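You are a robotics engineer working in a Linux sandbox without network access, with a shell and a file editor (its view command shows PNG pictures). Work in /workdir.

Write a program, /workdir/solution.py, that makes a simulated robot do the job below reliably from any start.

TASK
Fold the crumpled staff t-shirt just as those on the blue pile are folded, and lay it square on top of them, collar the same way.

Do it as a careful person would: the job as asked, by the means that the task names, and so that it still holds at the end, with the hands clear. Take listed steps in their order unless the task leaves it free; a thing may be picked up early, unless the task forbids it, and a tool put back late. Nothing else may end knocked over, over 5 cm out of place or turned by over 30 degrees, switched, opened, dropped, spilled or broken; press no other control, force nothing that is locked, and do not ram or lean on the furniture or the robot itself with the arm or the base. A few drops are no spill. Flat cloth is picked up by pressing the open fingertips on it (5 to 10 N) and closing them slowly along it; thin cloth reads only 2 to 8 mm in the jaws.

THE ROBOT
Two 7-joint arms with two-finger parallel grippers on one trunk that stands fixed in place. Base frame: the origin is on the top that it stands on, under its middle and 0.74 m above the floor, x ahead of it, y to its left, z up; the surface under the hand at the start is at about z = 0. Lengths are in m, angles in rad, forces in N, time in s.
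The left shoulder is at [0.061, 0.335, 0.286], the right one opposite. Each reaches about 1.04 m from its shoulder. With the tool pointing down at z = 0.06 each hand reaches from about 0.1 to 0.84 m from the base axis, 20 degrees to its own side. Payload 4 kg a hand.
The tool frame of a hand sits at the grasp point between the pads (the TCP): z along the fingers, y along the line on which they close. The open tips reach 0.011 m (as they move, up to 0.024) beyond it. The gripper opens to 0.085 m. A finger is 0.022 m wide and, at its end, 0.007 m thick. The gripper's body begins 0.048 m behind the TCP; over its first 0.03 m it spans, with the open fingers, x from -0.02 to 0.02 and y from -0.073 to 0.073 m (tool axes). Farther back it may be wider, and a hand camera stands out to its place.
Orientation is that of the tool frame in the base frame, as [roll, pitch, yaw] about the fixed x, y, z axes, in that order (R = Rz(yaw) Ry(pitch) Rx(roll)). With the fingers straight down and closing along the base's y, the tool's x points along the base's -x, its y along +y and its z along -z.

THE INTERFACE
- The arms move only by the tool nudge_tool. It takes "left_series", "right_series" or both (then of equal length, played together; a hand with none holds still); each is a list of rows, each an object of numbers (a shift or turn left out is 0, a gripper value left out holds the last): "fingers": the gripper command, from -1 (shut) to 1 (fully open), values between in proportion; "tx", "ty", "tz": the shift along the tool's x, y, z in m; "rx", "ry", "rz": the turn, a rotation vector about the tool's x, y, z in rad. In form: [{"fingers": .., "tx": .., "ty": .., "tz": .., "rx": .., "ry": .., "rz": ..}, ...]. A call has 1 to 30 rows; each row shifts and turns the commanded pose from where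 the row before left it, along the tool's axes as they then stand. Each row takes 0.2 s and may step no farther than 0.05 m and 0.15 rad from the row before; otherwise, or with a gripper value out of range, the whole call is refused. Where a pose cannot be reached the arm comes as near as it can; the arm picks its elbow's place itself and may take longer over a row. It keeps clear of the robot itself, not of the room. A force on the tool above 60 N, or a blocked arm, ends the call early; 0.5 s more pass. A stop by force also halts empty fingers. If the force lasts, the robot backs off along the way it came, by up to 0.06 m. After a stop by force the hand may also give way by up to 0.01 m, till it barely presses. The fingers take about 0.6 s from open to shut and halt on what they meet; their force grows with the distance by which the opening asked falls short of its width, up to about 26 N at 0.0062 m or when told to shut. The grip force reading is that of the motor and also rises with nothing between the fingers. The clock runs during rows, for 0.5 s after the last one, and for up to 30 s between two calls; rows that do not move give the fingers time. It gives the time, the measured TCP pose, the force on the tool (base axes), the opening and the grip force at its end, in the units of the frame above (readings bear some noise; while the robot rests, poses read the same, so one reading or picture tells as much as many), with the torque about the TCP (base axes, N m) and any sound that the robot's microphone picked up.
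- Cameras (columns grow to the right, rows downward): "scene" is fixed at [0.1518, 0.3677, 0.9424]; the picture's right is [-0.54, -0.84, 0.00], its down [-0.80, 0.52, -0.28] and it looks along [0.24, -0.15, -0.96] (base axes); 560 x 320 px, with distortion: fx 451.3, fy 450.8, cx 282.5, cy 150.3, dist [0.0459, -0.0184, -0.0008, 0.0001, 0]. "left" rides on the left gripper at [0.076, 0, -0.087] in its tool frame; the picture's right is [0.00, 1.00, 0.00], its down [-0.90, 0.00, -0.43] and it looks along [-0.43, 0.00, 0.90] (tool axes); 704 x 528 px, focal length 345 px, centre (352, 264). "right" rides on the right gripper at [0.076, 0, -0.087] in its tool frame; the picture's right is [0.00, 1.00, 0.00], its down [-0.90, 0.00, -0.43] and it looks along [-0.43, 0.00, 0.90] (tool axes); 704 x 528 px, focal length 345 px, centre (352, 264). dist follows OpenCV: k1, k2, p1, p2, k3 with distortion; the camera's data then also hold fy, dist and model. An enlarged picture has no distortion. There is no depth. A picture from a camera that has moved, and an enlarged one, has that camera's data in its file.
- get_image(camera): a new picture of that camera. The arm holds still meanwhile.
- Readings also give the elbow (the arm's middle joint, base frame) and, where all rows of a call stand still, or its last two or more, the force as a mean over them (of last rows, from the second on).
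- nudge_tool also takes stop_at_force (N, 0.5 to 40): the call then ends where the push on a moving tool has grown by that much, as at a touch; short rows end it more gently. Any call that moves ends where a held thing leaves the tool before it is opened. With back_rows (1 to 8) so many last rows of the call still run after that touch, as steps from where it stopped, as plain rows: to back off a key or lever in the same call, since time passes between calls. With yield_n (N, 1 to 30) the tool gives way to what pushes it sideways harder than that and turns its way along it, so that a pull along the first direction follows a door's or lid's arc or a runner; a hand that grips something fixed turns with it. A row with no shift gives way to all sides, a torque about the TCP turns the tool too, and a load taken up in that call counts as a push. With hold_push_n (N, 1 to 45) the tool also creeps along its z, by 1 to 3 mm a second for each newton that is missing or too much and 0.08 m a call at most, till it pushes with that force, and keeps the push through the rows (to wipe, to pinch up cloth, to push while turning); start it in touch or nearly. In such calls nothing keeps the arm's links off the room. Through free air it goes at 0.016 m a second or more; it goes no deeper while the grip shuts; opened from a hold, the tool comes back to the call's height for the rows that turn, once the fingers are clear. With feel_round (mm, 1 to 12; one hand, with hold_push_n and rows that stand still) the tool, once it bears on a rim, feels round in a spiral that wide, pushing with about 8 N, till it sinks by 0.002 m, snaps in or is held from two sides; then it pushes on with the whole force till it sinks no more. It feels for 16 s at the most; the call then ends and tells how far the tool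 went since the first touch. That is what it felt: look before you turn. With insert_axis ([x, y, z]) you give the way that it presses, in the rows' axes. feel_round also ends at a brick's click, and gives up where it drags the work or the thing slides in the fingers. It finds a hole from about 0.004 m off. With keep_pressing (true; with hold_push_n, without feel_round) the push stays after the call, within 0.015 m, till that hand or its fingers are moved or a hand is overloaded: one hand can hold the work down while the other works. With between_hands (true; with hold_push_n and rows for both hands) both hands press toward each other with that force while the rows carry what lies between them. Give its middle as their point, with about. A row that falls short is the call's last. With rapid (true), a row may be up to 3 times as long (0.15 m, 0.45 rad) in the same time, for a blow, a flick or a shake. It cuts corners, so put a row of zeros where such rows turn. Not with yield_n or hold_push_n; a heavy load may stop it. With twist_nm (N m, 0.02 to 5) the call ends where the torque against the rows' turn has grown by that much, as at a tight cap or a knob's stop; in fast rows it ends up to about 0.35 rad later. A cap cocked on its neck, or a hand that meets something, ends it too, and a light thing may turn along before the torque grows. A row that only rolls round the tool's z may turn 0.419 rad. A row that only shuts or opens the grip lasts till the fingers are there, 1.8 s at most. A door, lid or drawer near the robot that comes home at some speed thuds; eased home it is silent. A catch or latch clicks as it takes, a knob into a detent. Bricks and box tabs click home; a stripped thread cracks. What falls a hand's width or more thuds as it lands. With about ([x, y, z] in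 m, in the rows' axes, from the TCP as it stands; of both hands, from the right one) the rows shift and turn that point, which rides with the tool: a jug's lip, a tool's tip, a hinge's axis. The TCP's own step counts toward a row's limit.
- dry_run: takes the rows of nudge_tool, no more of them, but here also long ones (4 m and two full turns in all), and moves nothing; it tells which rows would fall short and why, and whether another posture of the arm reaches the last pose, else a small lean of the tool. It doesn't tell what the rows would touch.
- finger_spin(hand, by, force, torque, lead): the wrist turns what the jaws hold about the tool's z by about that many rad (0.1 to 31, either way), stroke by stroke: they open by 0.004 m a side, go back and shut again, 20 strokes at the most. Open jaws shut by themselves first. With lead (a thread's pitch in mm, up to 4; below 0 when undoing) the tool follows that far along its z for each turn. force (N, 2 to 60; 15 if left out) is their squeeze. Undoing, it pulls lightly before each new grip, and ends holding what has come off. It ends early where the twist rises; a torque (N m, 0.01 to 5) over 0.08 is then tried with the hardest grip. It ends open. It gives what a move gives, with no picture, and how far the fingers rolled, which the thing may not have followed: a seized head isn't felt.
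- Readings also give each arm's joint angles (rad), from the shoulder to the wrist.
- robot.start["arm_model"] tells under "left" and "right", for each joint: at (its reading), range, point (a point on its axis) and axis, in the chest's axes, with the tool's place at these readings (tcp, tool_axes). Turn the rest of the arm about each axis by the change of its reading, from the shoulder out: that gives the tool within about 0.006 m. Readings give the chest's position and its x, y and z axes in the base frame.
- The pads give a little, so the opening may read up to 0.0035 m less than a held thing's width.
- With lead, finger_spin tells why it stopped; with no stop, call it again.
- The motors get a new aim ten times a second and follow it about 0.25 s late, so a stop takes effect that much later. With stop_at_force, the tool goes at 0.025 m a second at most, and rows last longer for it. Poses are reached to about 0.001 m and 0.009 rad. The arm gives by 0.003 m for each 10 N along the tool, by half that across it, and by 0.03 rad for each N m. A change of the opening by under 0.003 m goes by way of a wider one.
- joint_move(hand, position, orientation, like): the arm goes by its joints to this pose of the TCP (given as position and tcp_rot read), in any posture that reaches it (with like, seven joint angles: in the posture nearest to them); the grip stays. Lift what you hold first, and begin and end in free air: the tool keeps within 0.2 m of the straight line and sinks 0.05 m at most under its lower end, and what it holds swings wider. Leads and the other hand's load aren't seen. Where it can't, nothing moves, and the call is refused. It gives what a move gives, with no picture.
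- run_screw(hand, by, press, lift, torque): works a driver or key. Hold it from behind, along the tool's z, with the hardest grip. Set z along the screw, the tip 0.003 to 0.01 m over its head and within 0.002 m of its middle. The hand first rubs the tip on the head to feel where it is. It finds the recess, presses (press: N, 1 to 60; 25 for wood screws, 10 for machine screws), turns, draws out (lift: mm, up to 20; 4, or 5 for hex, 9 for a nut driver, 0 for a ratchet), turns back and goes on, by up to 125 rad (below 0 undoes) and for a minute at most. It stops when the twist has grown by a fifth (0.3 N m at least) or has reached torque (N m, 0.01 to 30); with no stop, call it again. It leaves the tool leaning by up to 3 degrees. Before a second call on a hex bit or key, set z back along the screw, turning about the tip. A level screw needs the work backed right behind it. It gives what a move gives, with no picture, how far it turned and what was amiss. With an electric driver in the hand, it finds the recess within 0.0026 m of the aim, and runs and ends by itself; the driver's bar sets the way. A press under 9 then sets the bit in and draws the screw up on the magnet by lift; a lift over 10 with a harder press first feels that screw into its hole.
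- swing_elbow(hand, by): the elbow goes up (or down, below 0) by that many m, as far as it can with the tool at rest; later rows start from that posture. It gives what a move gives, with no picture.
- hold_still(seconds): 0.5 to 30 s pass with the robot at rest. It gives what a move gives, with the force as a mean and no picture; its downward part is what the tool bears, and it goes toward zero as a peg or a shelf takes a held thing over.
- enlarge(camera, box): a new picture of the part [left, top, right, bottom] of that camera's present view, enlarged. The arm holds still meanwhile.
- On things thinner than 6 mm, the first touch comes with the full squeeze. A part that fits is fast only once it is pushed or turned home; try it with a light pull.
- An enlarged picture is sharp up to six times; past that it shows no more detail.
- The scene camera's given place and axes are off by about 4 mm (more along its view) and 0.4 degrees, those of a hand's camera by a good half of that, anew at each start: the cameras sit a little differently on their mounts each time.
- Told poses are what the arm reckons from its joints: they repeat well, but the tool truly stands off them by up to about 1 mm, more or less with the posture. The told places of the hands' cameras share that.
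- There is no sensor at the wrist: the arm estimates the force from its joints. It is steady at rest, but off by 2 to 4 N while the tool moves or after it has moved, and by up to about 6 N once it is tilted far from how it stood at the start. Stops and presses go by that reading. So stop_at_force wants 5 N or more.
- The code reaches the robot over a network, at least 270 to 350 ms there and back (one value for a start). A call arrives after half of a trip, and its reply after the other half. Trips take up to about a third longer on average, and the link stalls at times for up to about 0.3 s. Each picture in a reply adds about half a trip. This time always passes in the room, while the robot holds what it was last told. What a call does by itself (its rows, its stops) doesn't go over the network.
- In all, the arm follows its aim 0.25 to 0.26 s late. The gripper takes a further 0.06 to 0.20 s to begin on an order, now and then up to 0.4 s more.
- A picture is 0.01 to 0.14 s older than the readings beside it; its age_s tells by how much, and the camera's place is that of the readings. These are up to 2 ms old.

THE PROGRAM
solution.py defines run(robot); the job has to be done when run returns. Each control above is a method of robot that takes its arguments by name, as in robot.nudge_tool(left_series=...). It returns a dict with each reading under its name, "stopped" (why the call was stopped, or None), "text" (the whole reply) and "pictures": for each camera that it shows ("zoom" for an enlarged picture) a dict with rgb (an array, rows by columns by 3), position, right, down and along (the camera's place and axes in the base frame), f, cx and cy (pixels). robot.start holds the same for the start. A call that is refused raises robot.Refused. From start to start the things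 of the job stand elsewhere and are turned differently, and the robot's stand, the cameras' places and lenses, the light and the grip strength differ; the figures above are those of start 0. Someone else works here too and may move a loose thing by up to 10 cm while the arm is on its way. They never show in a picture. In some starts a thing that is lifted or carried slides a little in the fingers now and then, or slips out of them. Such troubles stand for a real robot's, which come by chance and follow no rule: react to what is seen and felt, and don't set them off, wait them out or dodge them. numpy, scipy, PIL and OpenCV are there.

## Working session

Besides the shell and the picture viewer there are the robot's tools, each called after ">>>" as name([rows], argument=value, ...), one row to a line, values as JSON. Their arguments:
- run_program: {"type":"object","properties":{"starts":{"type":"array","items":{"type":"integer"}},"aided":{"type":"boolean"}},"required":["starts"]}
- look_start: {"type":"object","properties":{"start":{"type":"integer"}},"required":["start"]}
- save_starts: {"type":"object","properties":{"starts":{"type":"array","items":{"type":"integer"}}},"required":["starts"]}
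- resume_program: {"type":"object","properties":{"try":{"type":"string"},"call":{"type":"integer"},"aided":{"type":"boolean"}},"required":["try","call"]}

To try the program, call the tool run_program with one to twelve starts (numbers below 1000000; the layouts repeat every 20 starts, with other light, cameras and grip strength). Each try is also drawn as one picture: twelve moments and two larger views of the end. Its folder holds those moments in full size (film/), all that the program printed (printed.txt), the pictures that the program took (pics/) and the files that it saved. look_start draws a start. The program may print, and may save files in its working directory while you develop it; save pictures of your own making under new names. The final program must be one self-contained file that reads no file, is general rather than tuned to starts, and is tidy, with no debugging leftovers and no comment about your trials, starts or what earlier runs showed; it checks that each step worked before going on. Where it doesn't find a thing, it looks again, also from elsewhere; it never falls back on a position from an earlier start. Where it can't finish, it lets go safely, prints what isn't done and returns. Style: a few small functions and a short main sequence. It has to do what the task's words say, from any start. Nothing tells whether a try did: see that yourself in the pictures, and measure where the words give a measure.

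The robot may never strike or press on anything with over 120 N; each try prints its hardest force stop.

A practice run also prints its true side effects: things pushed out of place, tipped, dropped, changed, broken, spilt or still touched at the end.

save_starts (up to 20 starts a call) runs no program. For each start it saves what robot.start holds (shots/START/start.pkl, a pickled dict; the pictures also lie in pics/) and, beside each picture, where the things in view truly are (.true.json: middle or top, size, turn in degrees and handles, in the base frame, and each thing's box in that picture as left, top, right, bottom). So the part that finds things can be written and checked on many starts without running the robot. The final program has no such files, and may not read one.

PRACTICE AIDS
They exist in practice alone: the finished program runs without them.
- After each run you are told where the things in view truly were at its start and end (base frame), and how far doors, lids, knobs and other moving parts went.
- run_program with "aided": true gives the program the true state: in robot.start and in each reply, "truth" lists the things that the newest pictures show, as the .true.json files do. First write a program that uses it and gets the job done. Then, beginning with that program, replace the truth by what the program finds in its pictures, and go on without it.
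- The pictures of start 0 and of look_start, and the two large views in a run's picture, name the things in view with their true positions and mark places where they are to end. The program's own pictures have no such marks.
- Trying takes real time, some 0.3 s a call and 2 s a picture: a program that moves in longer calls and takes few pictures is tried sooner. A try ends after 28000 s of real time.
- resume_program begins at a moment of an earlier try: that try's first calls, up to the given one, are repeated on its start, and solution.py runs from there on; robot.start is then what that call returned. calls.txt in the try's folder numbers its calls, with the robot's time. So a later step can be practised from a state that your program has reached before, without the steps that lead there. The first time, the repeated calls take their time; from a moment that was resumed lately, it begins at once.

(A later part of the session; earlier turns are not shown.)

```bash
cd /workdir/dev; ls; wc -l clean.py; cat clean.py
```

```text
all_left.png
all_right.png
all_scene.png
both.sh
clean.py
common.py
devtail.py
e1.py
e2.py
e3.py
e4.py
e5.py
final.py
kin.py
ld.py
lib.py
m.py
mk.sh
mkres.py
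mkvars.py
mock.py
mock2.py
o.png
o1.png
o2.png
old
rep.sh
replay.py
rt.py
s12.py
s345.py
sh.py
t.py
t10.py
t11.py
t12.py
t13.py
t14.py
t15.py
t16.py
t17.py
t18.py
t19.py
t2.py
t4.py
t5.py
t6.py
t7.py
t8.py
t9.py
tail2.py
tp.py
tv.py
vars.py
vis.py
viz.py
x1.py
728 clean.py
"""Fold the crumpled staff t-shirt like those on the blue pile and lay it square on top of them.

The shirt is drawn round by a shoulder, turned face up, hung from one side and laid down so that
both sides fold under, folded across, drawn onto the pile and slid square. Lengths are in m and
angles in degrees; a heading is an angle about the base's z, counted from its x.
"""
from collections import namedtuple
from contextlib import suppress

import cv2
import numpy as np
from scipy import ndimage
from scipy.spatial.transform import Rotation

BOTH = ('left', 'right')
SHOULDER = {'left': np.array([0.061, 0.335, 0.286]), 'right': np.array([0.061, -0.335, 0.286])}
HAND_CAMERA = np.array([0.076, 0, -0.087])
WALLS = np.array([0.645, 0.945])    # x and y of the walls behind the table
CELL = 0.002                        # step of outlines and of maps of the table
NECK_WIDTH = 0.152                  # between the tips of the collar
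STRIP_X, STRIP_Y = 0.32, 0.02       # where the shirt's near shoulder is laid when its sides are folded
TOLERANCE = 0.025                   # between the shirt's edges and the pile's

Pile = namedtuple('Pile', 'origin heading length width top logo pattern')
Lie = namedtuple('Lie', 'fold corner aside overhang ridge')


class Setback(Exception):
    """A step did not work out."""


# Geometry

def way(heading):
    return np.array([np.cos(np.radians(heading)), np.sin(np.radians(heading))])


def heading_of(v):
    return float(np.degrees(np.arctan2(v[1], v[0])))


def turned(heading):
    return np.column_stack([way(heading), way(heading + 90)])


def nearest_turn(heading, to, period=180):
    return (heading - to + period / 2) % period - period / 2 + to


def at_height(point, z):
    return np.array([point[0], point[1], z], float)


def distance(a, b):
    return np.linalg.norm(np.subtract(a, b), axis=-1)


def cross(a, b):
    return a[..., 0] * b[..., 1] - a[..., 1] * b[..., 0]


def on_pile(pile, u, v):
    """The point u from the pile's folded edge toward its collar and v to the left of its middle."""
    return pile.origin + np.stack([u, v], -1) @ turned(pile.heading).T


def tool(camera, tilt=0.0, toward=None):
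    """Fingers down with the camera toward a heading, the tips then tilted toward it or another."""
    axis = at_height(way((camera if toward is None else toward) - 90), 0)
    down = Rotation.from_euler('xz', [180, camera], degrees=True)
    return (Rotation.from_rotvec(np.radians(tilt) * axis) * down).as_matrix()


def wrist_from_shoulder(hand, place, pose):
    return place - 0.31 * pose[:, 2] - SHOULDER[hand]


def upright(hand, point, camera, least=0):
    """The least tilted tool that reaches a point of the table with its camera clear of the walls."""
    tcp = at_height(point, 0.03)
    for tilt in range(least, 55, 2):
        pose = tool(camera, tilt)
        clear = ((tcp + pose @ HAND_CAMERA)[:2] < WALLS - 0.036).all()
        if clear and np.linalg.norm(wrist_from_shoulder(hand, tcp, pose)) < 0.715:
            return pose
    raise Setback('the place to take hold of is out of reach')


def touch_height(pose):
    """Height of the TCP over a surface that the fingertips touch."""
    return 0.003 - 0.0235 * pose[2, 2] + 0.011 * abs(pose[2, 0])


def views_over(centre):
    return [(at_height(centre + [ahead, -0.057], 0.39), tool(90, 12)) for ahead in (0, 0.1)]


PARK = ((0.46, -0.08, 0.3), tool(35))
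TABLE_VIEWS = [((0.48, 0.32, 0.46), tool(0, 3)), ((0.48, 0.44, 0.44), tool(0, 3)), ((0.44, 0.24, 0.4), tool(0, 12))]


# Pictures

def project(picture, points, z):
    d = np.concatenate([points, np.full(points.shape[:-1] + (1,), z)], -1) - picture['position']
    flat = np.stack([d @ picture['right'], d @ picture['down']], -1) / np.maximum(d @ picture['along'], 1e-6)[..., None]
    return (flat * picture['f'] + [picture['cx'] - 0.5, picture['cy'] - 0.5]).astype(np.float32)


def to_table(picture, pixels, z):
    flat = (pixels + 0.5 - [picture['cx'], picture['cy']]) / picture['f']
    rays = picture['along'] + flat[:, :1] * picture['right'] + flat[:, 1:] * picture['down']
    return (picture['position'] + rays * (z - picture['position'][2]) / np.minimum(rays[:, 2:], -1e-6))[:, :2]


def grid(origin, heading, us, vs):
    return origin + np.stack(np.meshgrid(us, vs, indexing='ij'), -1) @ turned(heading).T


def square(centre, heading, half):
    ticks = np.arange(-round(half / CELL), round(half / CELL) + 1) * CELL
    return grid(centre, heading, ticks, ticks)


def sample(picture, image, points, z):
    """The values that an image of the picture's size has at points of the plane z."""
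    return cv2.remap(image.astype(np.float32), project(picture, points, z), None, cv2.INTER_LINEAR)


def colours(picture):
    """Red, green and blue, each relative to the pale table."""
    rgb = cv2.GaussianBlur(picture['rgb'].astype(np.float32), (0, 0), 0.8) + 1
    top, low = rgb.max(2), rgb.min(2)
    pale = (top - low < 0.3 * top) & (top > np.median(top)) & (top < 250)
    white = np.median(rgb[pale], axis=0) if pale.sum() > 500 else top.max()
    return np.moveaxis(rgb / white, 2, 0)


def blue_mask(picture):
    r, g, b = colours(picture)
    blue = ((b - r) / (r + g + b + 0.05) > 0.14) & (b - g > 0.25 * (b - r))
    return cv2.morphologyEx(blue.astype(np.uint8), cv2.MORPH_OPEN, np.ones((2, 2), np.uint8))


def contours(mask):
    found = cv2.findContours(mask, cv2.RETR_EXTERNAL, cv2.CHAIN_APPROX_NONE)[0]
    return [c for c in found if cv2.contourArea(c) > 1500]


def cloth_mask(picture):
    """The blue cloth together with what is printed on it."""
    blue = blue_mask(picture)
    return cv2.drawContours(np.zeros_like(blue), contours(blue), -1, 1, -1)


def ink_image(picture):
    """How much print each pixel shows, from 0 to 1."""
    r, _, b = colours(picture)
    cloth = cv2.erode(cloth_mask(picture), np.ones((7, 7), np.uint8)) > 0
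    if not cloth.any():
        return np.zeros_like(r)
    plain = np.median((r / b)[cloth])
    return np.clip((r / b - plain - 0.12) / (0.75 - plain), 0, 1) * (cloth & (r > 1.3 * np.median(r[cloth])))


def ink_map(picture, points, z):
    return cv2.GaussianBlur(sample(picture, ink_image(picture), points, z), (0, 0), 2.0)


def ink_nearby(picture, points, z):
    return sample(picture, ndimage.maximum_filter(ink_image(picture), 9), points, z)


def middle_of_ink(picture, points, z):
    ink = ink_map(picture, points, z)
    if ink.sum() < 50:
        raise Setback('no printed shirt is in view')
    return np.tensordot(ink, points, 2) / ink.sum()


def find_logo(picture, z, pattern, centre, half):
    """Place and heading of the chest print near a point, and how well it matches, from 0 to 1."""
    points = square(centre, 0, half)
    ink, size = ink_map(picture, points, z), len(pattern)

    def match(heading):
        turn = cv2.getRotationMatrix2D((size // 2, size // 2), float(heading), 1)
        score = cv2.matchTemplate(ink, cv2.warpAffine(pattern, turn, pattern.shape), cv2.TM_CCORR)
        return score.max(), heading, np.unravel_index(score.argmax(), score.shape)

    rough = max(match(heading) for heading in range(-180, 180, 6))[1]
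    score, heading, (i, j) = max(match(rough + d) for d in np.arange(-4, 4.1, 0.5))
    norm = np.linalg.norm(ink[i:i + size, j:j + size]) * np.linalg.norm(pattern) + 1e-6
    return points[i + size // 2, j + size // 2], heading, score / norm


def has_moved(before, now, point, z):
    """Whether the cloth round a point lies otherwise in one picture than in another."""
    points = square(point, 0, 0.06)
    clear = [sample(p, colours(p).max(0) > 0.25, points, z) > 0.99 for p in (before, now)]
    cloth = [sample(p, cloth_mask(p), points, z)[clear[0] & clear[1]] > 0.5 for p in (before, now)]
    return len(cloth[0]) > 500 and np.mean(cloth[0] != cloth[1]) > 0.35


# Outlines

def area(outline):
    return cross(outline, np.roll(outline, -1, 0)).sum() / 2


def outlines(picture, z, pile=None):
    """Evenly spaced, anticlockwise outlines of the blue things on the plane z, leaving out a pile."""
    mask, found = blue_mask(picture), []
    if pile:
        box = on_pile(pile, np.array([-0.03, -0.03, 1, 1]) * pile.length, np.array([-1, 1, 1, -1]) * 0.53 * pile.width)
        pixels = np.vstack([project(picture, box, height) for height in (0, pile.top)])
        cv2.fillConvexPoly(mask, cv2.convexHull(pixels.clip(-5000, 5000).astype(np.int32)), 0)
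    for contour in contours(mask):
        line = to_table(picture, ndimage.gaussian_filter1d(contour[:, 0].astype(float), 1.0, axis=0, mode='wrap'), z)
        if np.abs(line).max() < 2:
            line = np.vstack([line, line[:1]])[::1 if area(line) > 0 else -1]
            run = np.r_[0, np.cumsum(distance(line[1:], line[:-1]))]
            found.append(np.column_stack([np.interp(np.arange(0, run[-1], CELL), run, axis) for axis in line.T]))
    if not found:
        raise Setback('no blue cloth is in view')
    return found


def outline_at(picture, z, point):
    return min(outlines(picture, z), key=lambda line: distance(line.mean(0), point))


def shirt_outline(picture, pile, z=0.008):
    outline = max(outlines(picture, z, pile), key=area)
    if area(outline) < 0.04:
        raise Setback('the shirt is not in view')
    return outline


def turning(outline, span=7):
    back, ahead = outline - np.roll(outline, span, 0), np.roll(outline, -span, 0) - outline
    return np.degrees(np.arctan2(cross(back, ahead), (back * ahead).sum(1)))


def corners(outline, least):
    turn = turning(outline)
    return np.flatnonzero((turn > least) & (turn == ndimage.maximum_filter1d(turn, 15, mode='wrap')))


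def inward(outline, k, span=8):
    return way(heading_of(outline[(k + span) % len(outline)] - outline[k - span]) + 90)


def walk(outline, k, sense, reach, sharp=90):
    """The index that lies `reach` from k along an outline, or a sharp corner before that."""
    turn, n = turning(outline, 6), len(outline)
    for step in range(1, n):
        m = (k + sense * step) % n
        if distance(outline[m], outline[k]) >= reach or (step > 12 and turn[m] > max(sharp, turn[(m + sense) % n])):
            break
    return m


# Finding the pile

def spot_pile(picture):
    """Roughly where the pile is: it is the blue thing that shows the most print."""
    centres = [(outline.min(0) + outline.max(0)) / 2 for outline in outlines(picture, 0.04)]
    if len(centres) < 2:
        raise Setback('the pile is not in view')
    return max(centres, key=lambda centre: ink_map(picture, square(centre, 0, 0.1), 0.04).sum())


def measure_pile(picture, other, centre):
    """Height, edges and print of the pile, from two pictures taken over it. Its collar end is the narrower."""
    points = square(centre, 0, 0.14)
    low, high = (middle_of_ink(picture, points, z) - middle_of_ink(other, points, z) for z in (0.02, 0.06))
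    top = 0.02 + 0.04 * (low @ (low - high)) / ((low - high) @ (low - high))
    outline = outline_at(picture, top, centre)
    middle, size, heading = cv2.minAreaRect(outline.astype(np.float32))
    if not (0.01 < top < 0.15 and area(outline) > 0.85 * size[0] * size[1]):
        raise Setback('the pile is not clearly in view')
    heading += 90 * (size[1] > size[0])
    u, v = ((outline - middle) @ turned(heading)).T
    if np.ptp(v[u > u.max() - 0.01]) > np.ptp(v[u < u.min() + 0.01]):
        heading += 180
    logo = middle_of_ink(picture, points, top)
    pattern = ink_map(picture, square(logo, heading, 0.1), top)
    return Pile(middle - way(heading) * max(size) / 2, heading, max(size), min(size), top, logo, pattern)


def find_pile_again(picture, pile):
    logo, heading, match = find_logo(picture, pile.top, pile.pattern, pile.logo, 0.24)
    if match < 0.8:
        raise Setback('the pile is not in view')
    origin = logo + turned(heading - pile.heading) @ (pile.origin - pile.logo)
    return pile._replace(origin=origin, heading=heading, logo=logo)


def pile_views(pile):
    return views_over(on_pile(pile, pile.length / 2, 0))


# Finding the parts of the shirt

def neck_misfit(outline, i, j):
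    """How unlike a neckline the outline is between two corners."""
    arc = outline[np.arange(i, i + (j - i) % len(outline) + 1) % len(outline)]
    chord = distance(arc[0], arc[-1])
    if not (0.11 < chord < 0.19 and len(arc) < 110):
        return np.inf
    along = (arc[-1] - arc[0]) / chord
    t, depth = (arc - arc[0]) @ along / chord, cross(along, arc - arc[0])
    bow = np.clip(4 * t * (1 - t), 0, None) ** 0.8
    sag = bow @ depth / (bow @ bow)
    blunt = np.clip(70 - turning(outline)[[i, j]], 0, None) / 20
    errors = np.r_[(chord - NECK_WIDTH) / 0.015, (sag - 0.023) / 0.008, blunt]
    return errors @ errors + np.mean(((depth - sag * bow) / 0.002) ** 2)


def find_neck(picture, pile, shoulder=None):
    """The shirt's outline and the indices of the two tips of its collar, near a shoulder if that is known."""
    outline = shirt_outline(picture, pile)
    tips = [k for k in corners(outline, 12) if shoulder is None or distance(outline[k], shoulder) < 0.3]
    misfit, i, j = min(((neck_misfit(outline, i, j), i, j) for i in tips for j in tips), default=(np.inf, 0, 0))
    if misfit > 20:
        raise Setback('the collar is not in view')
    return outline, i, j


def find_side_grips(picture, pile, laid):
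    """Where the near side is to fold, on the shirt lying face up: a (point, heading inward) at shoulder and hem.

    `laid` is where the near tip of the collar was put down; it stands in for a tip that is rolled in.
    """
    outline = shirt_outline(picture, pile)
    if find_logo(picture, 0.012, pile.pattern, outline.mean(0), 0.25)[2] < 0.5:
        raise Setback('the front of the shirt is not in view')
    off = distance(outline, laid)
    tip = min((k for k in corners(outline, 50) if off[k] < 0.055), key=lambda k: off[k], default=off.argmin())
    seam = outline[walk(outline, tip, -1, 0.064)]
    down = heading_of(way(heading_of(seam - outline[tip]) - 68) + way(75))
    k = walk(outline, np.argmax(outline @ way(115)), -1, 0.095)
    shoulder, hem = seam + 0.02 * way(down), outline[k] + 0.022 * inward(outline, k)
    if hem[0] > 0.57 or hem[1] - shoulder[1] < 0.2:
        raise Setback('the hem is not in view')
    return (shoulder, down), (hem, heading_of(inward(outline, k, 12)))


def find_fold_line(picture, pile):
    """Where to hold the strip, at its near and far side, so that its hem end comes under its collar end."""
    x, y = shirt_outline(picture, pile, 0.012).T
    line, margin = y.min() + pile.length + 0.008, 0.025
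< truncated lines 413-506 >
... = to, turn
        return rows

    def divide(self, routes, stride):
        """Cuts the hands' routes into as many steps for one as for the other, none longer than the stride."""
        steps = {hand: [self.off(hand, 0)] for hand in routes}
        for goals in zip(*routes.values()):
            starts = [steps[hand][-1][:2] for hand in routes]
            shifts = [goal[0] - place for goal, (place, _) in zip(goals, starts)]
            turns = [Rotation.from_matrix(goal[1] @ pose.T).as_rotvec() for goal, (_, pose) in zip(goals, starts)]
            n = max(1, int(np.ceil(max(distance(shifts, 0).max(), distance(turns, 0).max() / 3.1) / stride)))
            for hand, goal, (place, pose), shift, turn in zip(routes, goals, starts, shifts, turns):
                steps[hand] += [(place + f * shift, Rotation.from_rotvec(f * turn).as_matrix() @ pose, *goal[2:])
                                for f in np.arange(1, n + 1) / n]
        return {hand: steps[hand][1:] for hand in routes}

    def move(self, stride=0.045, push=None, **routes):
        """Takes each hand through its waypoints, if asked pressing with a force all the way."""
        steps, options = self.divide(routes, stride), {'hold_push_n': push} if push else {}
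        n = max(map(len, steps.values()))
        for part in np.array_split(range(n), -(-n // 18)):
            series = {hand + '_series': self.rows(hand, [steps[hand][i] for i in part]) for hand in steps}
            self.note(self.call('nudge_tool', **series, **options), steps)
            if self.reply['stopped']:
                raise Setback(self.reply['stopped'])
        for hand in steps:
            if distance(self.place[hand], steps[hand][-1][0]) > 0.05:
                raise Setback(f'the {hand} hand did not get there')

    def carry(self, stride, *pairs):
        """Moves both hands, with the cloth in them, through pairs of waypoints."""
        left, right = zip(*pairs)
        self.move(stride, left=left, right=right)
        self.check_hold(BOTH)

    def repose(self, hand, place, pose):
        """Goes to a pose by the joints, ending with the elbow up and the wrist untwisted."""
        swing = float(np.radians(heading_of(wrist_from_shoulder(hand, place, pose))))
        like = [-swing if hand == 'left' else swing, 0.3, 0, 1.6, 0, 1.2, 0]
        orientation = Rotation.from_matrix(pose).as_euler('xyz').tolist()
        self.note(self.call('joint_move', hand=hand, position=list(place), orientation=orientation, like=like), [hand])


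def look(arms, views, find, *args):
    """Looks with the left hand from one view after another until `find` makes out what it is after."""
    if distance(arms.place['right'], PARK[0]) > 0.02:
        arms.move(right=[arms.off('right', [0, 0, 0.06]), PARK])
    for place, pose in views:
        arms.move(left=[arms.off('left', [0, 0, 0.06 * (arms.place['left'][2] < 0.25)]), (place, pose, 1)])
        arms.seen = arms.picture('left')
        try:
            return find(arms.seen, *args)
        except Setback as setback:
            trouble = setback
    raise trouble


def press_and_shut(arms, hands):
    """Presses the open fingertips on the cloth and shuts them slowly along it."""
    push = arms.reading_of(6.5, hands)
    for _ in range(4):
        arms.move(push=push, **{hand: [arms.off(hand, 0)] * 3 for hand in hands})
        if min(map(arms.push, hands)) > push - 2:
            break
    for series in (0, -1 / 3), (-2 / 3, -1):
        arms.move(push=push, **{hand: [arms.off(hand, 0, fingers) for fingers in series] for hand in hands})


def pinch(arms, floor=0.0, thick=0.0026, **grips):
    """Pinches up the cloth at each hand's (point, pose, heading inward), and further in if it gets too little."""
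    hands = list(grips)
    for further in (0, 0.005, 0.012):
        down = {hand: (at_height(point + further * way(onward), floor + touch_height(pose) - 0.002)
                       - 0.006 * pose[:, 2], pose) for hand, (point, pose, onward) in grips.items() if hand in hands}
        if further:
            arms.move(**{hand: [arms.off(hand, 0, 0)] for hand in hands})
        above = [0, 0, 0.03 if further else 0.1]
        arms.move(**{hand: [(place + above, pose, 0)] for hand, (place, pose) in down.items()})
        if not further and has_moved(arms.seen, arms.picture('left'), grips['left'][0], floor + 0.01):
            raise Setback('the shirt has moved')
        arms.move(**{hand: [(place, pose, 0)] for hand, (place, pose) in down.items()})
        press_and_shut(arms, hands)
        hands = [hand for hand in hands if not arms.holds(hand, thick)]
        if not hands:
            break
    arms.check_hold(grips)


def draw_taut(arms):
    """Draws the left hand away from the right until the cloth between them pulls; returns how far apart they are."""
    pulls = []
    for step in [0] + [0.01] * 8:
        arms.move(left=[arms.off('left', [0, step, 0])] * 4)
        pulls.append(arms.reply['right_force'][1])
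        if pulls[-1] > min(pulls) + 1.7:
            break
    return arms.place['left'][1] - arms.place['right'][1]


def slip_out(arms, hand, fingers):
    """Waypoints that open a hand a little and draw it back from the cloth along its fingers."""
    return [arms.off(hand, 0, fingers), arms.off(hand, [0, 0, 0.02] - 0.05 * arms.pose[hand][:, 2], -0.3)]


def slide(arms, pile, pose, place, shift):
    """Strokes the shirt on the pile briefly and lightly with shut fingers; place and shift are in the pile's axes."""
    over = at_height(on_pile(pile, *place), pile.top + 0.022 + touch_height(pose))
    arms.move(left=[(over + [0, 0, 0.06], pose, -1)] + [(over, pose)] * 3)
    along = at_height(turned(pile.heading) @ shift, 0)
    stroke = [f * along for f in (0, 0, 0, 0, 0, 0.5, 1)] + [along - 0.044 * pose[:, 2]]
    arms.move(push=arms.reading_of(3, ['left']), left=[arms.off('left', step) for step in stroke])


def let_go(arms):
    """Lowers whatever the hands hold, opens them and lifts them clear."""
    with suppress(Setback):
        arms.note(arms.call('hold_still', seconds=0.5), BOTH)
        holding = [hand for hand in BOTH if arms.holds(hand)]
        if holding:
            arms.move(**{hand: [arms.off(hand, [0, 0, min(0, 0.11 - arms.place[hand][2])])] for hand in holding})
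    with suppress(Setback):
        rise = {hand: [0, 0, max(0, 0.2 - arms.place[hand][2])] for hand in BOTH}
        arms.move(**{hand: [arms.off(hand, 0, -0.4)] * 2 + [arms.off(hand, rise[hand])] for hand in BOTH})


# The steps of the job

def survey_pile(arms):
    """Finds and measures the pile, which is the pattern for the fold."""
    arms.repose('right', *PARK)
    arms.repose('left', *TABLE_VIEWS[1])
    centre = look(arms, TABLE_VIEWS[1::-1], spot_pile)
    over, beside = views_over(centre)
    return look(arms, [over], measure_pile, look(arms, [beside], dict), centre)


def bring_round(arms, pile):
    """Draws the shirt by its far shoulder until both hands reach the collar; returns where that shoulder lies."""
    arms.repose('left', *TABLE_VIEWS[1])
    outline, i, j = look(arms, TABLE_VIEWS[1:] + TABLE_VIEWS[:1], find_neck, pile)
    heading = heading_of(outline[i] - outline[j]) + 26
    point = outline[walk(outline, i, -1, 0.07, 45)] + turned(heading) @ [-0.022, -0.008]
    pose, end = upright('left', point, heading, 16), upright('left', (0.55, 0), heading - 50, 10)
    pinch(arms, left=(point, pose, heading + 180))
    arms.move(0.035, left=[(at_height(point - 0.012, 0.08), pose), ((0.55, 0.05, 0.06), end),
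                           ((0.55, 0.03, touch_height(end) + 0.006), end)])
    arms.check_hold(['left'])
    arms.move(left=[arms.off('left', 0, -0.2)])
    return arms.place['left'][:2]


def turn_over(arms, pile, shoulder):
    """Lifts the shirt by its shoulders and lays it down face up; returns where the near collar tip was laid."""
    outline, i, j = look(arms, TABLE_VIEWS, find_neck, pile, shoulder)
    k = walk(outline, j, 1, 0.125, 80)
    left, left_heading = outline[k] + 0.005 * inward(outline, k), heading_of(-inward(outline, k, 12))
    right_heading = heading_of(outline[j] - outline[i]) - 115
    right = outline[i] + turned(right_heading) @ [-0.018, -0.04]
    arms.repose('right', *PARK)
    pinch(arms, left=(left, upright('left', left, left_heading), left_heading + 180),
          right=(right, upright('right', right, right_heading), right_heading + 180))

    def pair(point, heading, z, left_tilt, right_tilt, rise=0.015):
        return ((at_height(point + distance(left, right) * way(heading + 90), z), tool(heading, left_tilt)),
                (at_height(point, z + rise), tool(heading, right_tilt)))

    arms.carry(0.045, pair(right - [0.02, 0], 5, 0.12, 15, 15, 0.005), pair((0.52, 0.15), 15, 0.4, 25, 45))
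    arms.carry(0.045, pair((0.55, 0.25), 25, 0.69, 40, 85), pair((0.58, 0.35), 42, 0.7, 38, 90))
    arms.carry(0.04, pair((0.58, 0.35), 45, 0.66, 32, 88), pair((0.55, 0.14), 58, 0.42, 15, 75),
               pair((0.575, 0.26), 58, 0.25, -5, 65, 0.01))
    arms.carry(0.028, pair((0.574, 0.17), 66, 0.15, 12, 62, 0), pair((0.573, 0.09), 74, 0.045, 40, 60, 0),
               pair((0.572, 0.06), 74, 0.032, 45, 58, 0))
    laid, back = arms.place['left'][:2] + 0.128 * way(-44), at_height(-0.03 * way(72), 0.005)
    arms.move(**{hand: [arms.off(hand, 0, -0.1), arms.off(hand, back), (arms.place[hand] + back + [0, 0, 0.09], pose)]
                 for hand, pose in zip(BOTH, (tool(40, 10), tool(60, 40)))})
    return laid


def fold_sides(arms, pile, laid):
    """Hangs the shirt from its near fold line and lays it down so that both sides fold under into a strip."""
    (shoulder, down), (hem, up) = look(arms, TABLE_VIEWS, find_side_grips, pile, laid)
    arms.repose('right', *PARK)
    pinch(arms, left=(hem, tool(nearest_turn(up, 60)), up), right=(shoulder, tool(nearest_turn(down, 70)), down))

    def pair(span, left, right, left_tilt, right_tilt, toward, ease=0):
        return (((left[0], STRIP_Y + span - 0.002 * ease, left[1]), tool(90, left_tilt, 0)),
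                ((right[0], STRIP_Y + 0.006 * ease, right[1]), tool(90, right_tilt, toward)))

    arms.carry(0.045, [arms.off(hand, [0, 0, 0.06]) for hand in BOTH],
               pair(0.52, (0.42, 0.3), (0.42, 0.3), 15, 20, 40), pair(0.56, (0.42, 0.57), (0.42, 0.57), 32, 45, 40))
    span = draw_taut(arms)
    xl, xr, wl, wr = STRIP_X + 0.016, STRIP_X, pile.width - 0.02, pile.width - 0.007
    arms.carry(0.035, pair(span, (xl + 0.045, wl + 0.265), (xr + 0.06, wr + 0.265), 28, 40, 40),
               pair(span, (xl + wl - 0.02, wl), (xr + wr - 0.02, wr), 35, 35, 20))
    arms.carry(0.035, pair(span, (xl + 0.02, 0.075), (xr + 0.02, 0.055), 25, 25, 0, 0.6),
               pair(span, (xl, 0.065), (xr, 0.045), 25, 25, 0, 1.5))
    arms.move(**{hand: [arms.off(hand, 0, -0.4), arms.off(hand, [-0.02, 0, 0.03])] for hand in BOTH})


def fold_across(arms, pile):
    """Lifts the strip at its fold line so that the hem folds under, and leaves it in the left hand by the pile."""
    near, far = look(arms, TABLE_VIEWS, find_fold_line, pile)
    (x, y), span, tilt = near, distance(near, far), 20 + 400 * max(0, far[0] - 0.56)
    arms.repose('right', *PARK)
    arms.repose('left', (0.48, 0.4, 0.35), tool(0, 10))
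    pinch(arms, 0.004, 0.0031, left=(far, tool(0, tilt), 180), right=(near, upright('right', near, 30, 10), 0))

    def pair(point, heading, z):
        left = tool(heading, tilt + 3 - min(heading, 40) / 4, heading - np.interp(point[1], [0.1, 0.4], [30, 0]))
        lean = np.interp(point[1], [0.28, 0.4, 0.56], [15, 22, 50])
        right = tool(max(heading, 15), lean, min(75 + 0.6 * heading, 92))
        return (at_height(point + span * way(heading), z), left), (at_height(point, z), right)

    arms.carry(0.035, pair((x, y - 0.03), 0, 0.07), pair((x, y - 0.16), 0, 0.225), pair((x, y - 0.25), 0, 0.225))
    arms.carry(0.035, pair((x, 0.28), 0, 0.225), pair((x, 0.38), 0, 0.225), pair((x, 0.55), 0, 0.085))
    arms.carry(0.025, pair((x - 0.06, 0.55), 12, 0.085), pair((0.228, 0.55), 36, 0.085), pair((0.225, 0.55), 42, 0.085))
    away = [((0.35, 0.42, 0.15), tool(60, 35, 90), 1), ((0.44, 0.2, 0.3), tool(50, 20)), PARK]
    arms.move(right=slip_out(arms, 'right', -0.4) + away)


def draw_onto_pile(arms, pile):
    """Draws the folded shirt by the corner in the left hand onto the pile, along a bow that swings it into line."""
    start, goal = arms.place['left'][:2], on_pile(pile, 0.018, pile.width / 2 - 0.031)
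    bow = 0.053 * way(heading_of(goal - start) - 90)
    arms.move(0.025, left=[(at_height(start + f * (goal - start) + 4 * f * (1 - f) * bow, pile.top + 0.062),
                            tool(42 + 48 * f, 15 + 31 * f * f, 42 + 58 * f)) for f in np.linspace(0, 1, 8)[1:]])
    arms.check_hold(['left'])
    above = (at_height(on_pile(pile, 0.09, 0), pile.top + 0.18), tool(90, 15), 1)
    arms.move(left=slip_out(arms, 'left', -0.5) + [above])


def fold_onto_pile(arms, pile):
    fold_across(arms, pile)
    draw_onto_pile(arms, pile)


def square_up(arms, pile):
    """Slides the shirt into line with the pile and draws out any ridge, as long as that makes nothing worse."""
    lie = look(arms, pile_views(pile), measure_lie, pile)
    limit = lie.overhang + 0.005
    for _ in range(5):
        if lie.fold < -0.018:
            slide(arms, pile, tool(90, 15), (lie.fold + 0.25, 0), (-lie.fold, 0))
        elif lie.fold < -0.005 or lie.overhang > limit:
            break
        elif lie.aside > 0.017:
            place = (lie.fold + 0.21, pile.width / 2 - 0.048 - lie.aside)
            slide(arms, pile, tool(120, 32), place, (0, lie.aside - 0.004))
        elif lie.fold > 0.016 or lie.ridge > 2:
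            place = (lie.fold + 0.045, max(lie.corner + 0.035, 0.025 - pile.width / 2))
            slide(arms, pile, tool(90, 15, 135), place, (-np.clip(lie.fold, 0.012, 0.06), 0))
        else:
            break
        lie = look(arms, pile_views(pile), measure_lie, pile)
    return lie


def persist(arms, step, *args):
    """Does a step, and after a setback lets go and does it again from a new look."""
    for _ in range(3):
        try:
            return step(arms, *args)
        except Setback as setback:
            trouble = f"{step.__name__.replace('_', ' ')}: {setback}"
            let_go(arms)
    raise Setback(trouble)


def run(robot):
    arms = Arms(robot)
    try:
        pile = persist(arms, survey_pile)
        shoulder = persist(arms, bring_round, pile)
        collar_tip = persist(arms, turn_over, pile, shoulder)
        persist(arms, fold_sides, pile, collar_tip)
        pile = persist(arms, look, pile_views(pile), find_pile_again, pile)
        persist(arms, fold_onto_pile, pile)
        lie = persist(arms, square_up, pile)
        if max(abs(lie.fold), lie.overhang) > TOLERANCE:
            raise Setback('its edges are out of line')
    except Setback as setback:
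        print(f'Not done: the shirt does not lie neatly folded on the pile ({setback}).')
```

```bash
cd /workdir/dev; sed -n 345,455p clean.py; cat tail2.py; cat both.sh
```

```text
    if hem[0] > 0.57 or hem[1] - shoulder[1] < 0.2:
        raise Setback('the hem is not in view')
    return (shoulder, down), (hem, heading_of(inward(outline, k, 12)))


def find_fold_line(picture, pile):
    """Where to hold the strip, at its near and far side, so that its hem end comes under its collar end."""
    x, y = shirt_outline(picture, pile, 0.012).T
    line, margin = y.min() + pile.length + 0.008, 0.025
    shoulder, middle, hem = (x[abs(y - at) < 0.015] for at in (y.min() + 0.08, line, y.min() + 0.6))
    if len(hem) == 0 or abs(np.ptp(middle) - pile.width + 0.02) > 0.05:
        raise Setback('the sides are not folded under')
    slant = np.clip((hem.min() - shoulder.min() - 0.015) / 0.52, -0.07, 0.07) * np.ptp(middle) / 2
    return np.array([middle.min() + margin, line + slant]), np.array([middle.max() - margin, line - slant])


def folded_edge(picture, pile, v):
    """How far inside the pile's folded edge that of the shirt on top of it lies, at v from the middle."""
    us, z = np.arange(-0.06, 0.085, 0.001), pile.top + 0.01
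    points = grid(pile.origin, pile.heading, us, v + np.arange(-0.03, 0.03, 0.001))
    depth = np.cumsum(sample(picture, cloth_mask(picture), points, z) > 0.5, 0)
    outer = us[np.argmax(depth > 0, 0)].mean()
    light = np.log(sample(picture, picture['rgb'][..., 1:].sum(2), points, z) + 10)
    step = ndimage.gaussian_filter(light, (0.8, 2), order=(1, 0)) * (depth > 4) * (ink_nearby(picture, points, z) < 0.1)
    step = np.clip(step - ndimage.median_filter(step, (15, 1)), -0.01, 0.02)
    i, j = np.indices(step.shape)
    lines = np.max([ndimage.map_coordinates(step, [i + slope * (j - j.mean()), j], order=1).mean(1)
                    for slope in np.arange(-0.35, 0.15, 0.02)], 0)
    sharp = np.flatnonzero((lines > 0.0135) & (lines == ndimage.maximum_filter1d(lines, 9)))
    return us[sharp[0]] if len(sharp) and outer > -0.008 else outer


def ridge(picture, pile):
    """How strongly the top of the pile is streaked from its far folded corner to its near shoulder."""
    points = grid(pile.origin, pile.heading, np.arange(0.04, 0.25, CELL), np.arange(-0.11, 0.11, CELL))
    plain = 1.0 * (ink_nearby(picture, points, pile.top + 0.02) < 0.03)
    light = np.log(sample(picture, colours(picture)[2], points, pile.top + 0.02) + 0.02)
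    du, dv = np.gradient(ndimage.gaussian_filter(light * plain, 1.5) / (ndimage.gaussian_filter(plain, 1.5) + 1e-4))
    return 1e4 * np.mean((du * dv)[ndimage.minimum_filter(plain, 5) > 0])


def measure_lie(picture, pile):
    """How the shirt lies on the pile.

    `fold` and `corner` are the u and v of its near folded corner, `aside` is how far its near side
    stands over the pile's, and `overhang` the most that any edge clear of the wall does.
    """
    u, v = ((outline_at(picture, pile.top + 0.01, pile.logo) - pile.origin) @ turned(pile.heading)).T
    fold = folded_edge(picture, pile, 0.05 - pile.width / 2)
    side = [v[abs(u - fold - along) < 0.01].min(initial=0) for along in np.arange(0.03, 0.3, 0.02)]
    overhang = max(-u.min(), u.max() - pile.length, -v.min() - pile.width / 2)
    return Lie(fold, side[0], -np.median(side[6:]) - pile.width / 2, overhang, ridge(picture, pile))


# Motion

class Arms:
    """Moves the hands through waypoints (place, pose[, fingers]) given in the base frame."""

    def __init__(self, robot):
        self.robot, self.place, self.pose, self.seen = robot, {}, {}, None
        self.note(robot.start, BOTH)

    def note(self, reply, hands):
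        self.reply = reply
        for hand in hands:
            self.place[hand] = np.array(reply[hand + '_position'], float)
            self.pose[hand] = Rotation.from_euler('xyz', reply[hand + '_tcp_rot']).as_matrix()

    def call(self, control, **arguments):
        try:
            return getattr(self.robot, control)(**arguments)
        except self.robot.Refused as refusal:
            raise Setback(str(refusal)) from refusal

    def picture(self, hand):
        return self.call('get_image', camera=hand)['pictures'][hand]

    def holds(self, hand, thick=0.0007):
        return thick < self.reply[hand + '_opening'] < 0.015

    def check_hold(self, hands):
        for hand in hands:
            if not self.holds(hand):
                raise Setback(f'the {hand} hand holds no cloth')

    def push(self, hand):
        return -np.dot(self.reply[hand + '_force'], self.pose[hand][:, 2])

    def reading_of(self, force, hands):
        """What a push of this force will read as, given what the hands read before they bear on anything."""
        return force + float(np.clip(np.mean([self.push(hand) for hand in hands]), 0, 3))

    def off(self, hand, shift, *fingers):
        """The waypoint that lies `shift` from where a hand is now."""
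        return (self.place[hand] + shift, self.pose[hand], *fingers)

    def rows(self, hand, steps):
        place, pose, rows = self.place[hand], self.pose[hand], []
        for to, turn, *fingers in steps:
            values = [*pose.T @ (to - place), *Rotation.from_matrix(pose.T @ turn).as_rotvec(), *fingers]
            rows.append(dict(zip(('tx', 'ty', 'tz', 'rx', 'ry', 'rz', 'fingers'), map(float, values))))
            place, pose = to, turn
        return rows

    def divide(self, routes, stride):
        """Cuts the hands' routes into as many steps for one as for the other, none longer than the stride."""
        steps = {hand: [self.off(hand, 0)] for hand in routes}
        for goals in zip(*routes.values()):
            starts = [steps[hand][-1][:2] for hand in routes]
            shifts = [goal[0] - place for goal, (place, _) in zip(goals, starts)]


# ---- development only ----
import pickle, time, sys
T0 = time.time(); LOG = open('log.txt', 'w')
np.set_printoptions(precision=4, suppress=True, legacy='1.25')
def log(*a): print(*[round(float(x), 4) if isinstance(x, (float, np.floating)) else x for x in a], file=LOG, flush=True)
def callers():
    f, out = sys._getframe(2), []
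    while f: out.append(f.f_code.co_name); f = f.f_back
    return out
_note, _run, _lie, _let_go, COUNT = Arms.note, run, measure_lie, let_go, {}
def note(s, r, hands):
    _note(s, r, hands); c = [n for n in callers() if n not in ('move', 'carry', 'press_and_shut', 'persist', 'run', '<dictcomp>')][:2]
    log(f"  [{'/'.join(c)}] real {time.time() - T0:.0f} t {r['t']}", *[f"| {h[0]} {r[h + '_position']} F {r[h + '_force']} o {r[h + '_opening']} q {np.round(r[h + '_joint angles'], 1).tolist()}" for h in hands], r.get('stopped') or '')
def picture(s, hand='left'):
    c = callers(); r = s.robot.get_image(camera=hand); pic = r['pictures'][hand]
    step = next((n for n in c if n in TAGS), 'again'); tag = ('h' if 'pinch' in c else 'v') + TAGS.get(step, 'p')
    COUNT[tag] = COUNT.get(tag, -1) + 1; tag += 'abcdefghijklmnop'[COUNT[tag]] if COUNT[tag] else ''
    pickle.dump(dict(pic=pic, truth=r.get('truth')), open(f'p_{tag}_{hand}.pkl', 'wb')); log('  pic', tag)
    return pic
def measure_lie(picture, pile):
    lie = _lie(picture, pile); log('top', np.array(lie), 'over'); return lie
def let_go(arms):
    log('SETBACK', sys.exc_info()[1]); _let_go(arms)
TAGS = dict(survey_pile='s', bring_round='0', turn_over='1', fold_sides='2', fold_onto_pile='3', square_up='4')
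Arms.note, Arms.picture = note, picture
python3 t4.py $1 'v3,v4,v4*' $2 0.0016 1; cp o.png o1.png;  python3 t4.py $1 'v3,v4,v4*' $3 0.0016 1; python3 -c "
import cv2,numpy as np; cv2.imwrite('o.png',np.hstack([cv2.imread('o1.png'),cv2.imread('o.png')]))"
```

```bash
cd /workdir/dev; sed -i 's/bow = 0.053 \* way/bow = 0.056 * way/' clean.py; grep -n 'bow = 0.05' clean.py; cat clean.py tail2.py > ../solution.py; python3 mock.py 92 | tail -3
```

```text
670:    bow = 0.056 * way(heading_of(goal - start) - 90)
   WARN call 76 {'left cam wally': 0.009}
Not done: the shirt does not lie neatly folded on the pile (its edges are out of line).
sim time 176
```

>>> run_program(starts=[117,118,119,121,122,123,124,125,126,127,128,129])

```text
start 117: the program ran to its end; ended at 226 s after 88 calls; force stops 0; side effects: none; picture: runs/039_start117/film.png
truly, at the start (base frame, m): crumpled staff t-shirt middle [0.262, 0.469, 0.021], its own corners (two of the hem, then the upper outer ends) [[0.158, 0.569, 0.002], [0.142, 0.437, 0.001], [0.151, 0.584, 0.025], [0.35, 0.473, 0.027]], the middle of its top edge [0.473, 0.557, 0.002], 27% lying open
truly, at the end (base frame, m): crumpled staff t-shirt middle [0.173, 0.799, 0.052], its own corners (two of the hem, then the upper outer ends) [[0.307, 0.844, 0.047], [0.29, 0.724, 0.049], [0.229, 0.864, 0.054], [0.227, 0.739, 0.055]], the middle of its top edge [0.358, 0.794, 0.041], 28% lying open; folded staff t-shirt middle [0.195, 0.802, 0.029], turned -89.0 degrees; folded staff t-shirt middle [0.201, 0.794, 0.009], turned -91.0 degrees

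start 118: the program ran to its end; ended at 215 s after 87 calls; force stops 0; side effects: none; picture: runs/039_start118/film.png
truly, at the start (base frame, m): crumpled staff t-shirt middle [0.286, 0.455, 0.021], its own corners (two of the hem, then the upper outer ends) [[0.181, 0.554, 0.002], [0.166, 0.422, 0.001], [0.175, 0.569, 0.025], [0.374, 0.459, 0.027]], the middle of its top edge [0.497, 0.544, 0.002], 27% lying open
truly, at the end (base frame, m): crumpled staff t-shirt middle [0.182, 0.802, 0.052], its own corners (two of the hem, then the upper outer ends) [[0.306, 0.878, 0.047], [0.321, 0.749, 0.044], [0.244, 0.859, 0.055], [0.238, 0.748, 0.05]], the middle of its top edge [0.366, 0.805, 0.041], 28% lying open; folded staff t-shirt middle [0.195, 0.802, 0.029], turned -89.0 degrees; folded staff t-shirt middle [0.201, 0.794, 0.009], turned -91.0 degrees

start 119: the program ran to its end; ended at 219 s after 87 calls; force stops 0; side effects: none; picture: runs/039_start119/film.png
truly, at the start (base frame, m): crumpled staff t-shirt middle [0.258, 0.475, 0.021], its own corners (two of the hem, then the upper outer ends) [[0.158, 0.579, 0.002], [0.136, 0.448, 0.001], [0.152, 0.594, 0.025], [0.346, 0.475, 0.027]], the middle of its top edge [0.473, 0.553, 0.002], 26% lying open
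truly, at the end (base frame, m): crumpled staff t-shirt middle [0.191, 0.796, 0.051], its own corners (two of the hem, then the upper outer ends) [[0.314, 0.86, 0.049], [0.338, 0.771, 0.049], [0.244, 0.868, 0.054], [0.242, 0.755, 0.052]], the middle of its top edge [0.374, 0.79, 0.041], 29% lying open; folded staff t-shirt middle [0.195, 0.802, 0.029], turned -89.0 degrees; folded staff t-shirt middle [0.201, 0.794, 0.009], turned -91.0 degrees

start 121: the program ran to its end; ended at 315 s after 122 calls; force stops 0; side effects: none; picture: runs/039_start121/film.png
truly, at the start (base frame, m): crumpled staff t-shirt middle [0.264, 0.473, 0.021], its own corners (two of the hem, then the upper outer ends) [[0.158, 0.571, 0.002], [0.144, 0.439, 0.001], [0.151, 0.586, 0.025], [0.352, 0.479, 0.027]], the middle of its top edge [0.474, 0.565, 0.002], 27% lying open
truly, at the end (base frame, m): crumpled staff t-shirt middle [0.181, 0.816, 0.052], its own corners (two of the hem, then the upper outer ends) [[0.287, 0.889, 0.048], [0.313, 0.739, 0.05], [0.251, 0.877, 0.062], [0.257, 0.802, 0.055]], the middle of its top edge [0.362, 0.819, 0.041], 28% lying open; folded staff t-shirt middle [0.195, 0.802, 0.029], turned -89.0 degrees; folded staff t-shirt middle [0.201, 0.794, 0.009], turned -91.0 degrees

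start 122: the program ran to its end; ended at 259 s after 101 calls; force stops 0; side effects: none; picture: runs/039_start122/film.png
truly, at the start (base frame, m): crumpled staff t-shirt middle [0.242, 0.455, 0.021], its own corners (two of the hem, then the upper outer ends) [[0.15, 0.566, 0.002], [0.12, 0.436, 0.001], [0.145, 0.581, 0.025], [0.331, 0.449, 0.027]], the middle of its top edge [0.462, 0.52, 0.002], 27% lying open
truly, at the end (base frame, m): crumpled staff t-shirt middle [0.19, 0.791, 0.052], its own corners (two of the hem, then the upper outer ends) [[0.317, 0.856, 0.047], [0.332, 0.751, 0.055], [0.235, 0.861, 0.056], [0.235, 0.752, 0.048]], the middle of its top edge [0.368, 0.78, 0.041], 28% lying open; folded staff t-shirt middle [0.195, 0.802, 0.029], turned -89.0 degrees; folded staff t-shirt middle [0.201, 0.794, 0.009], turned -91.0 degrees

start 123: the program ran to its end; ended at 261 s after 102 calls; force stops 0; side effects: none; picture: runs/039_start123/film.png
truly, at the start (base frame, m): crumpled staff t-shirt middle [0.255, 0.477, 0.021], its own corners (two of the hem, then the upper outer ends) [[0.152, 0.579, 0.002], [0.134, 0.447, 0.001], [0.146, 0.594, 0.025], [0.343, 0.48, 0.027]], the middle of its top edge [0.467, 0.563, 0.002], 26% lying open; folded staff t-shirt middle [0.195, 0.802, 0.029], turned -89.0 degrees; folded staff t-shirt middle [0.201, 0.794, 0.009], turned -91.0 degrees
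truly, at the end (base frame, m): crumpled staff t-shirt middle [0.186, 0.818, 0.053], its own corners (two of the hem, then the upper outer ends) [[0.308, 0.882, 0.047], [0.317, 0.729, 0.046], [0.24, 0.86, 0.058], [0.265, 0.784, 0.054]], the middle of its top edge [0.361, 0.838, 0.041], 27% lying open; folded staff t-shirt middle [0.195, 0.802, 0.029], turned -89.0 degrees; folded staff t-shirt middle [0.201, 0.794, 0.009], turned -91.0 degrees

start 124: the program ran to its end; ended at 213 s after 87 calls; force stops 0; side effects: none; picture: runs/039_start124/film.png
truly, at the start (base frame, m): crumpled staff t-shirt middle [0.251, 0.463, 0.021], its own corners (two of the hem, then the upper outer ends) [[0.157, 0.573, 0.002], [0.128, 0.443, 0.001], [0.152, 0.588, 0.025], [0.339, 0.459, 0.027]], the middle of its top edge [0.469, 0.531, 0.002], 27% lying open
truly, at the end (base frame, m): crumpled staff t-shirt middle [0.18, 0.805, 0.052], its own corners (two of the hem, then the upper outer ends) [[0.309, 0.877, 0.044], [0.312, 0.746, 0.049], [0.235, 0.871, 0.057], [0.253, 0.736, 0.053]], the middle of its top edge [0.359, 0.795, 0.041], 28% lying open; folded staff t-shirt middle [0.193, 0.803, 0.029], turned -88.0 degrees; folded staff t-shirt middle [0.201, 0.795, 0.009], turned -91.0 degrees

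start 125: the program ran to its end; ended at 250 s after 97 calls; force stops 0; side effects: none; picture: runs/039_start125/film.png
truly, at the start (base frame, m): crumpled staff t-shirt middle [0.285, 0.465, 0.021], its own corners (two of the hem, then the upper outer ends) [[0.192, 0.576, 0.002], [0.162, 0.446, 0.001], [0.187, 0.591, 0.025], [0.373, 0.459, 0.027]], the middle of its top edge [0.504, 0.529, 0.002], 27% lying open
truly, at the end (base frame, m): crumpled staff t-shirt middle [0.185, 0.815, 0.052], its own corners (two of the hem, then the upper outer ends) [[0.297, 0.863, 0.05], [0.308, 0.763, 0.046], [0.266, 0.862, 0.061], [0.239, 0.791, 0.045]], the middle of its top edge [0.374, 0.825, 0.041], 28% lying open; folded staff t-shirt middle [0.195, 0.802, 0.029], turned -89.0 degrees; folded staff t-shirt middle [0.201, 0.794, 0.009], turned -91.0 degrees

start 126: the program ran to its end; ended at 258 s after 102 calls; force stops 0; side effects: none; picture: runs/039_start126/film.png
truly, at the start (base frame, m): crumpled staff t-shirt middle [0.237, 0.468, 0.021], its own corners (two of the hem, then the upper outer ends) [[0.136, 0.572, 0.002], [0.116, 0.44, 0.001], [0.13, 0.587, 0.025], [0.325, 0.469, 0.027]], the middle of its top edge [0.451, 0.549, 0.002], 27% lying open; folded staff t-shirt middle [0.195, 0.802, 0.029], turned -89.0 degrees; folded staff t-shirt middle [0.201, 0.794, 0.009], turned -91.0 degrees
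truly, at the end (base frame, m): crumpled staff t-shirt middle [0.192, 0.791, 0.053], its own corners (two of the hem, then the upper outer ends) [[0.324, 0.838, 0.052], [0.316, 0.762, 0.055], [0.248, 0.848, 0.051], [0.225, 0.766, 0.048]], the middle of its top edge [0.367, 0.808, 0.041], 29% lying open; folded staff t-shirt middle [0.194, 0.802, 0.029], turned -89.0 degrees; folded staff t-shirt middle [0.201, 0.794, 0.009], turned -91.0 degrees

start 127: the program ran to its end; ended at 249 s after 90 calls; force stops 0; side effects: none; picture: runs/039_start127/film.png
truly, at the start (base frame, m): crumpled staff t-shirt middle [0.231, 0.472, 0.021], its own corners (two of the hem, then the upper outer ends) [[0.129, 0.575, 0.002], [0.11, 0.443, 0.001], [0.123, 0.589, 0.025], [0.319, 0.473, 0.027]], the middle of its top edge [0.444, 0.554, 0.002], 27% lying open
truly, at the end (base frame, m): crumpled staff t-shirt middle [0.178, 0.806, 0.052], its own corners (two of the hem, then the upper outer ends) [[0.301, 0.871, 0.049], [0.287, 0.708, 0.052], [0.24, 0.855, 0.049], [0.258, 0.77, 0.046]], the middle of its top edge [0.358, 0.804, 0.041], 28% lying open; folded staff t-shirt middle [0.192, 0.804, 0.029], turned -88.0 degrees; folded staff t-shirt middle [0.201, 0.795, 0.009], turned -91.0 degrees

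start 128: the program ran to its end; ended at 235 s after 88 calls; force stops 0; side effects: none; picture: runs/039_start128/film.png
truly, at the start (base frame, m): crumpled staff t-shirt middle [0.29, 0.446, 0.021], its own corners (two of the hem, then the upper outer ends) [[0.204, 0.563, 0.002], [0.166, 0.435, 0.001], [0.2, 0.578, 0.025], [0.377, 0.435, 0.027]], the middle of its top edge [0.513, 0.497, 0.002], 27% lying open
truly, at the end (base frame, m): crumpled staff t-shirt middle [0.175, 0.812, 0.053], its own corners (two of the hem, then the upper outer ends) [[0.306, 0.875, 0.051], [0.303, 0.753, 0.048], [0.226, 0.88, 0.059], [0.229, 0.738, 0.051]], the middle of its top edge [0.352, 0.8, 0.041], 26% lying open; folded staff t-shirt middle [0.195, 0.802, 0.029], turned -89.0 degrees; folded staff t-shirt middle [0.201, 0.794, 0.009], turned -91.0 degrees

start 129: the program ran to its end; ended at 256 s after 102 calls; force stops 0; side effects: none; picture: runs/039_start129/film.png
truly, at the start (base frame, m): crumpled staff t-shirt middle [0.3, 0.448, 0.021], its own corners (two of the hem, then the upper outer ends) [[0.204, 0.557, 0.002], [0.177, 0.426, 0.001], [0.199, 0.572, 0.025], [0.388, 0.444, 0.027]], the middle of its top edge [0.517, 0.518, 0.002], 26% lying open
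truly, at the end (base frame, m): crumpled staff t-shirt middle [0.197, 0.782, 0.052], its own corners (two of the hem, then the upper outer ends) [[0.332, 0.873, 0.044], [0.325, 0.725, 0.043], [0.303, 0.813, 0.045], [0.233, 0.81, 0.044]], the middle of its top edge [0.383, 0.787, 0.042], 29% lying open; folded staff t-shirt middle [0.195, 0.802, 0.029], turned -89.0 degrees; folded staff t-shirt middle [0.201, 0.794, 0.009], turned -91.0 degrees
Not done: the shirt does not lie neatly folded on the pile (its edges are out of line).
```

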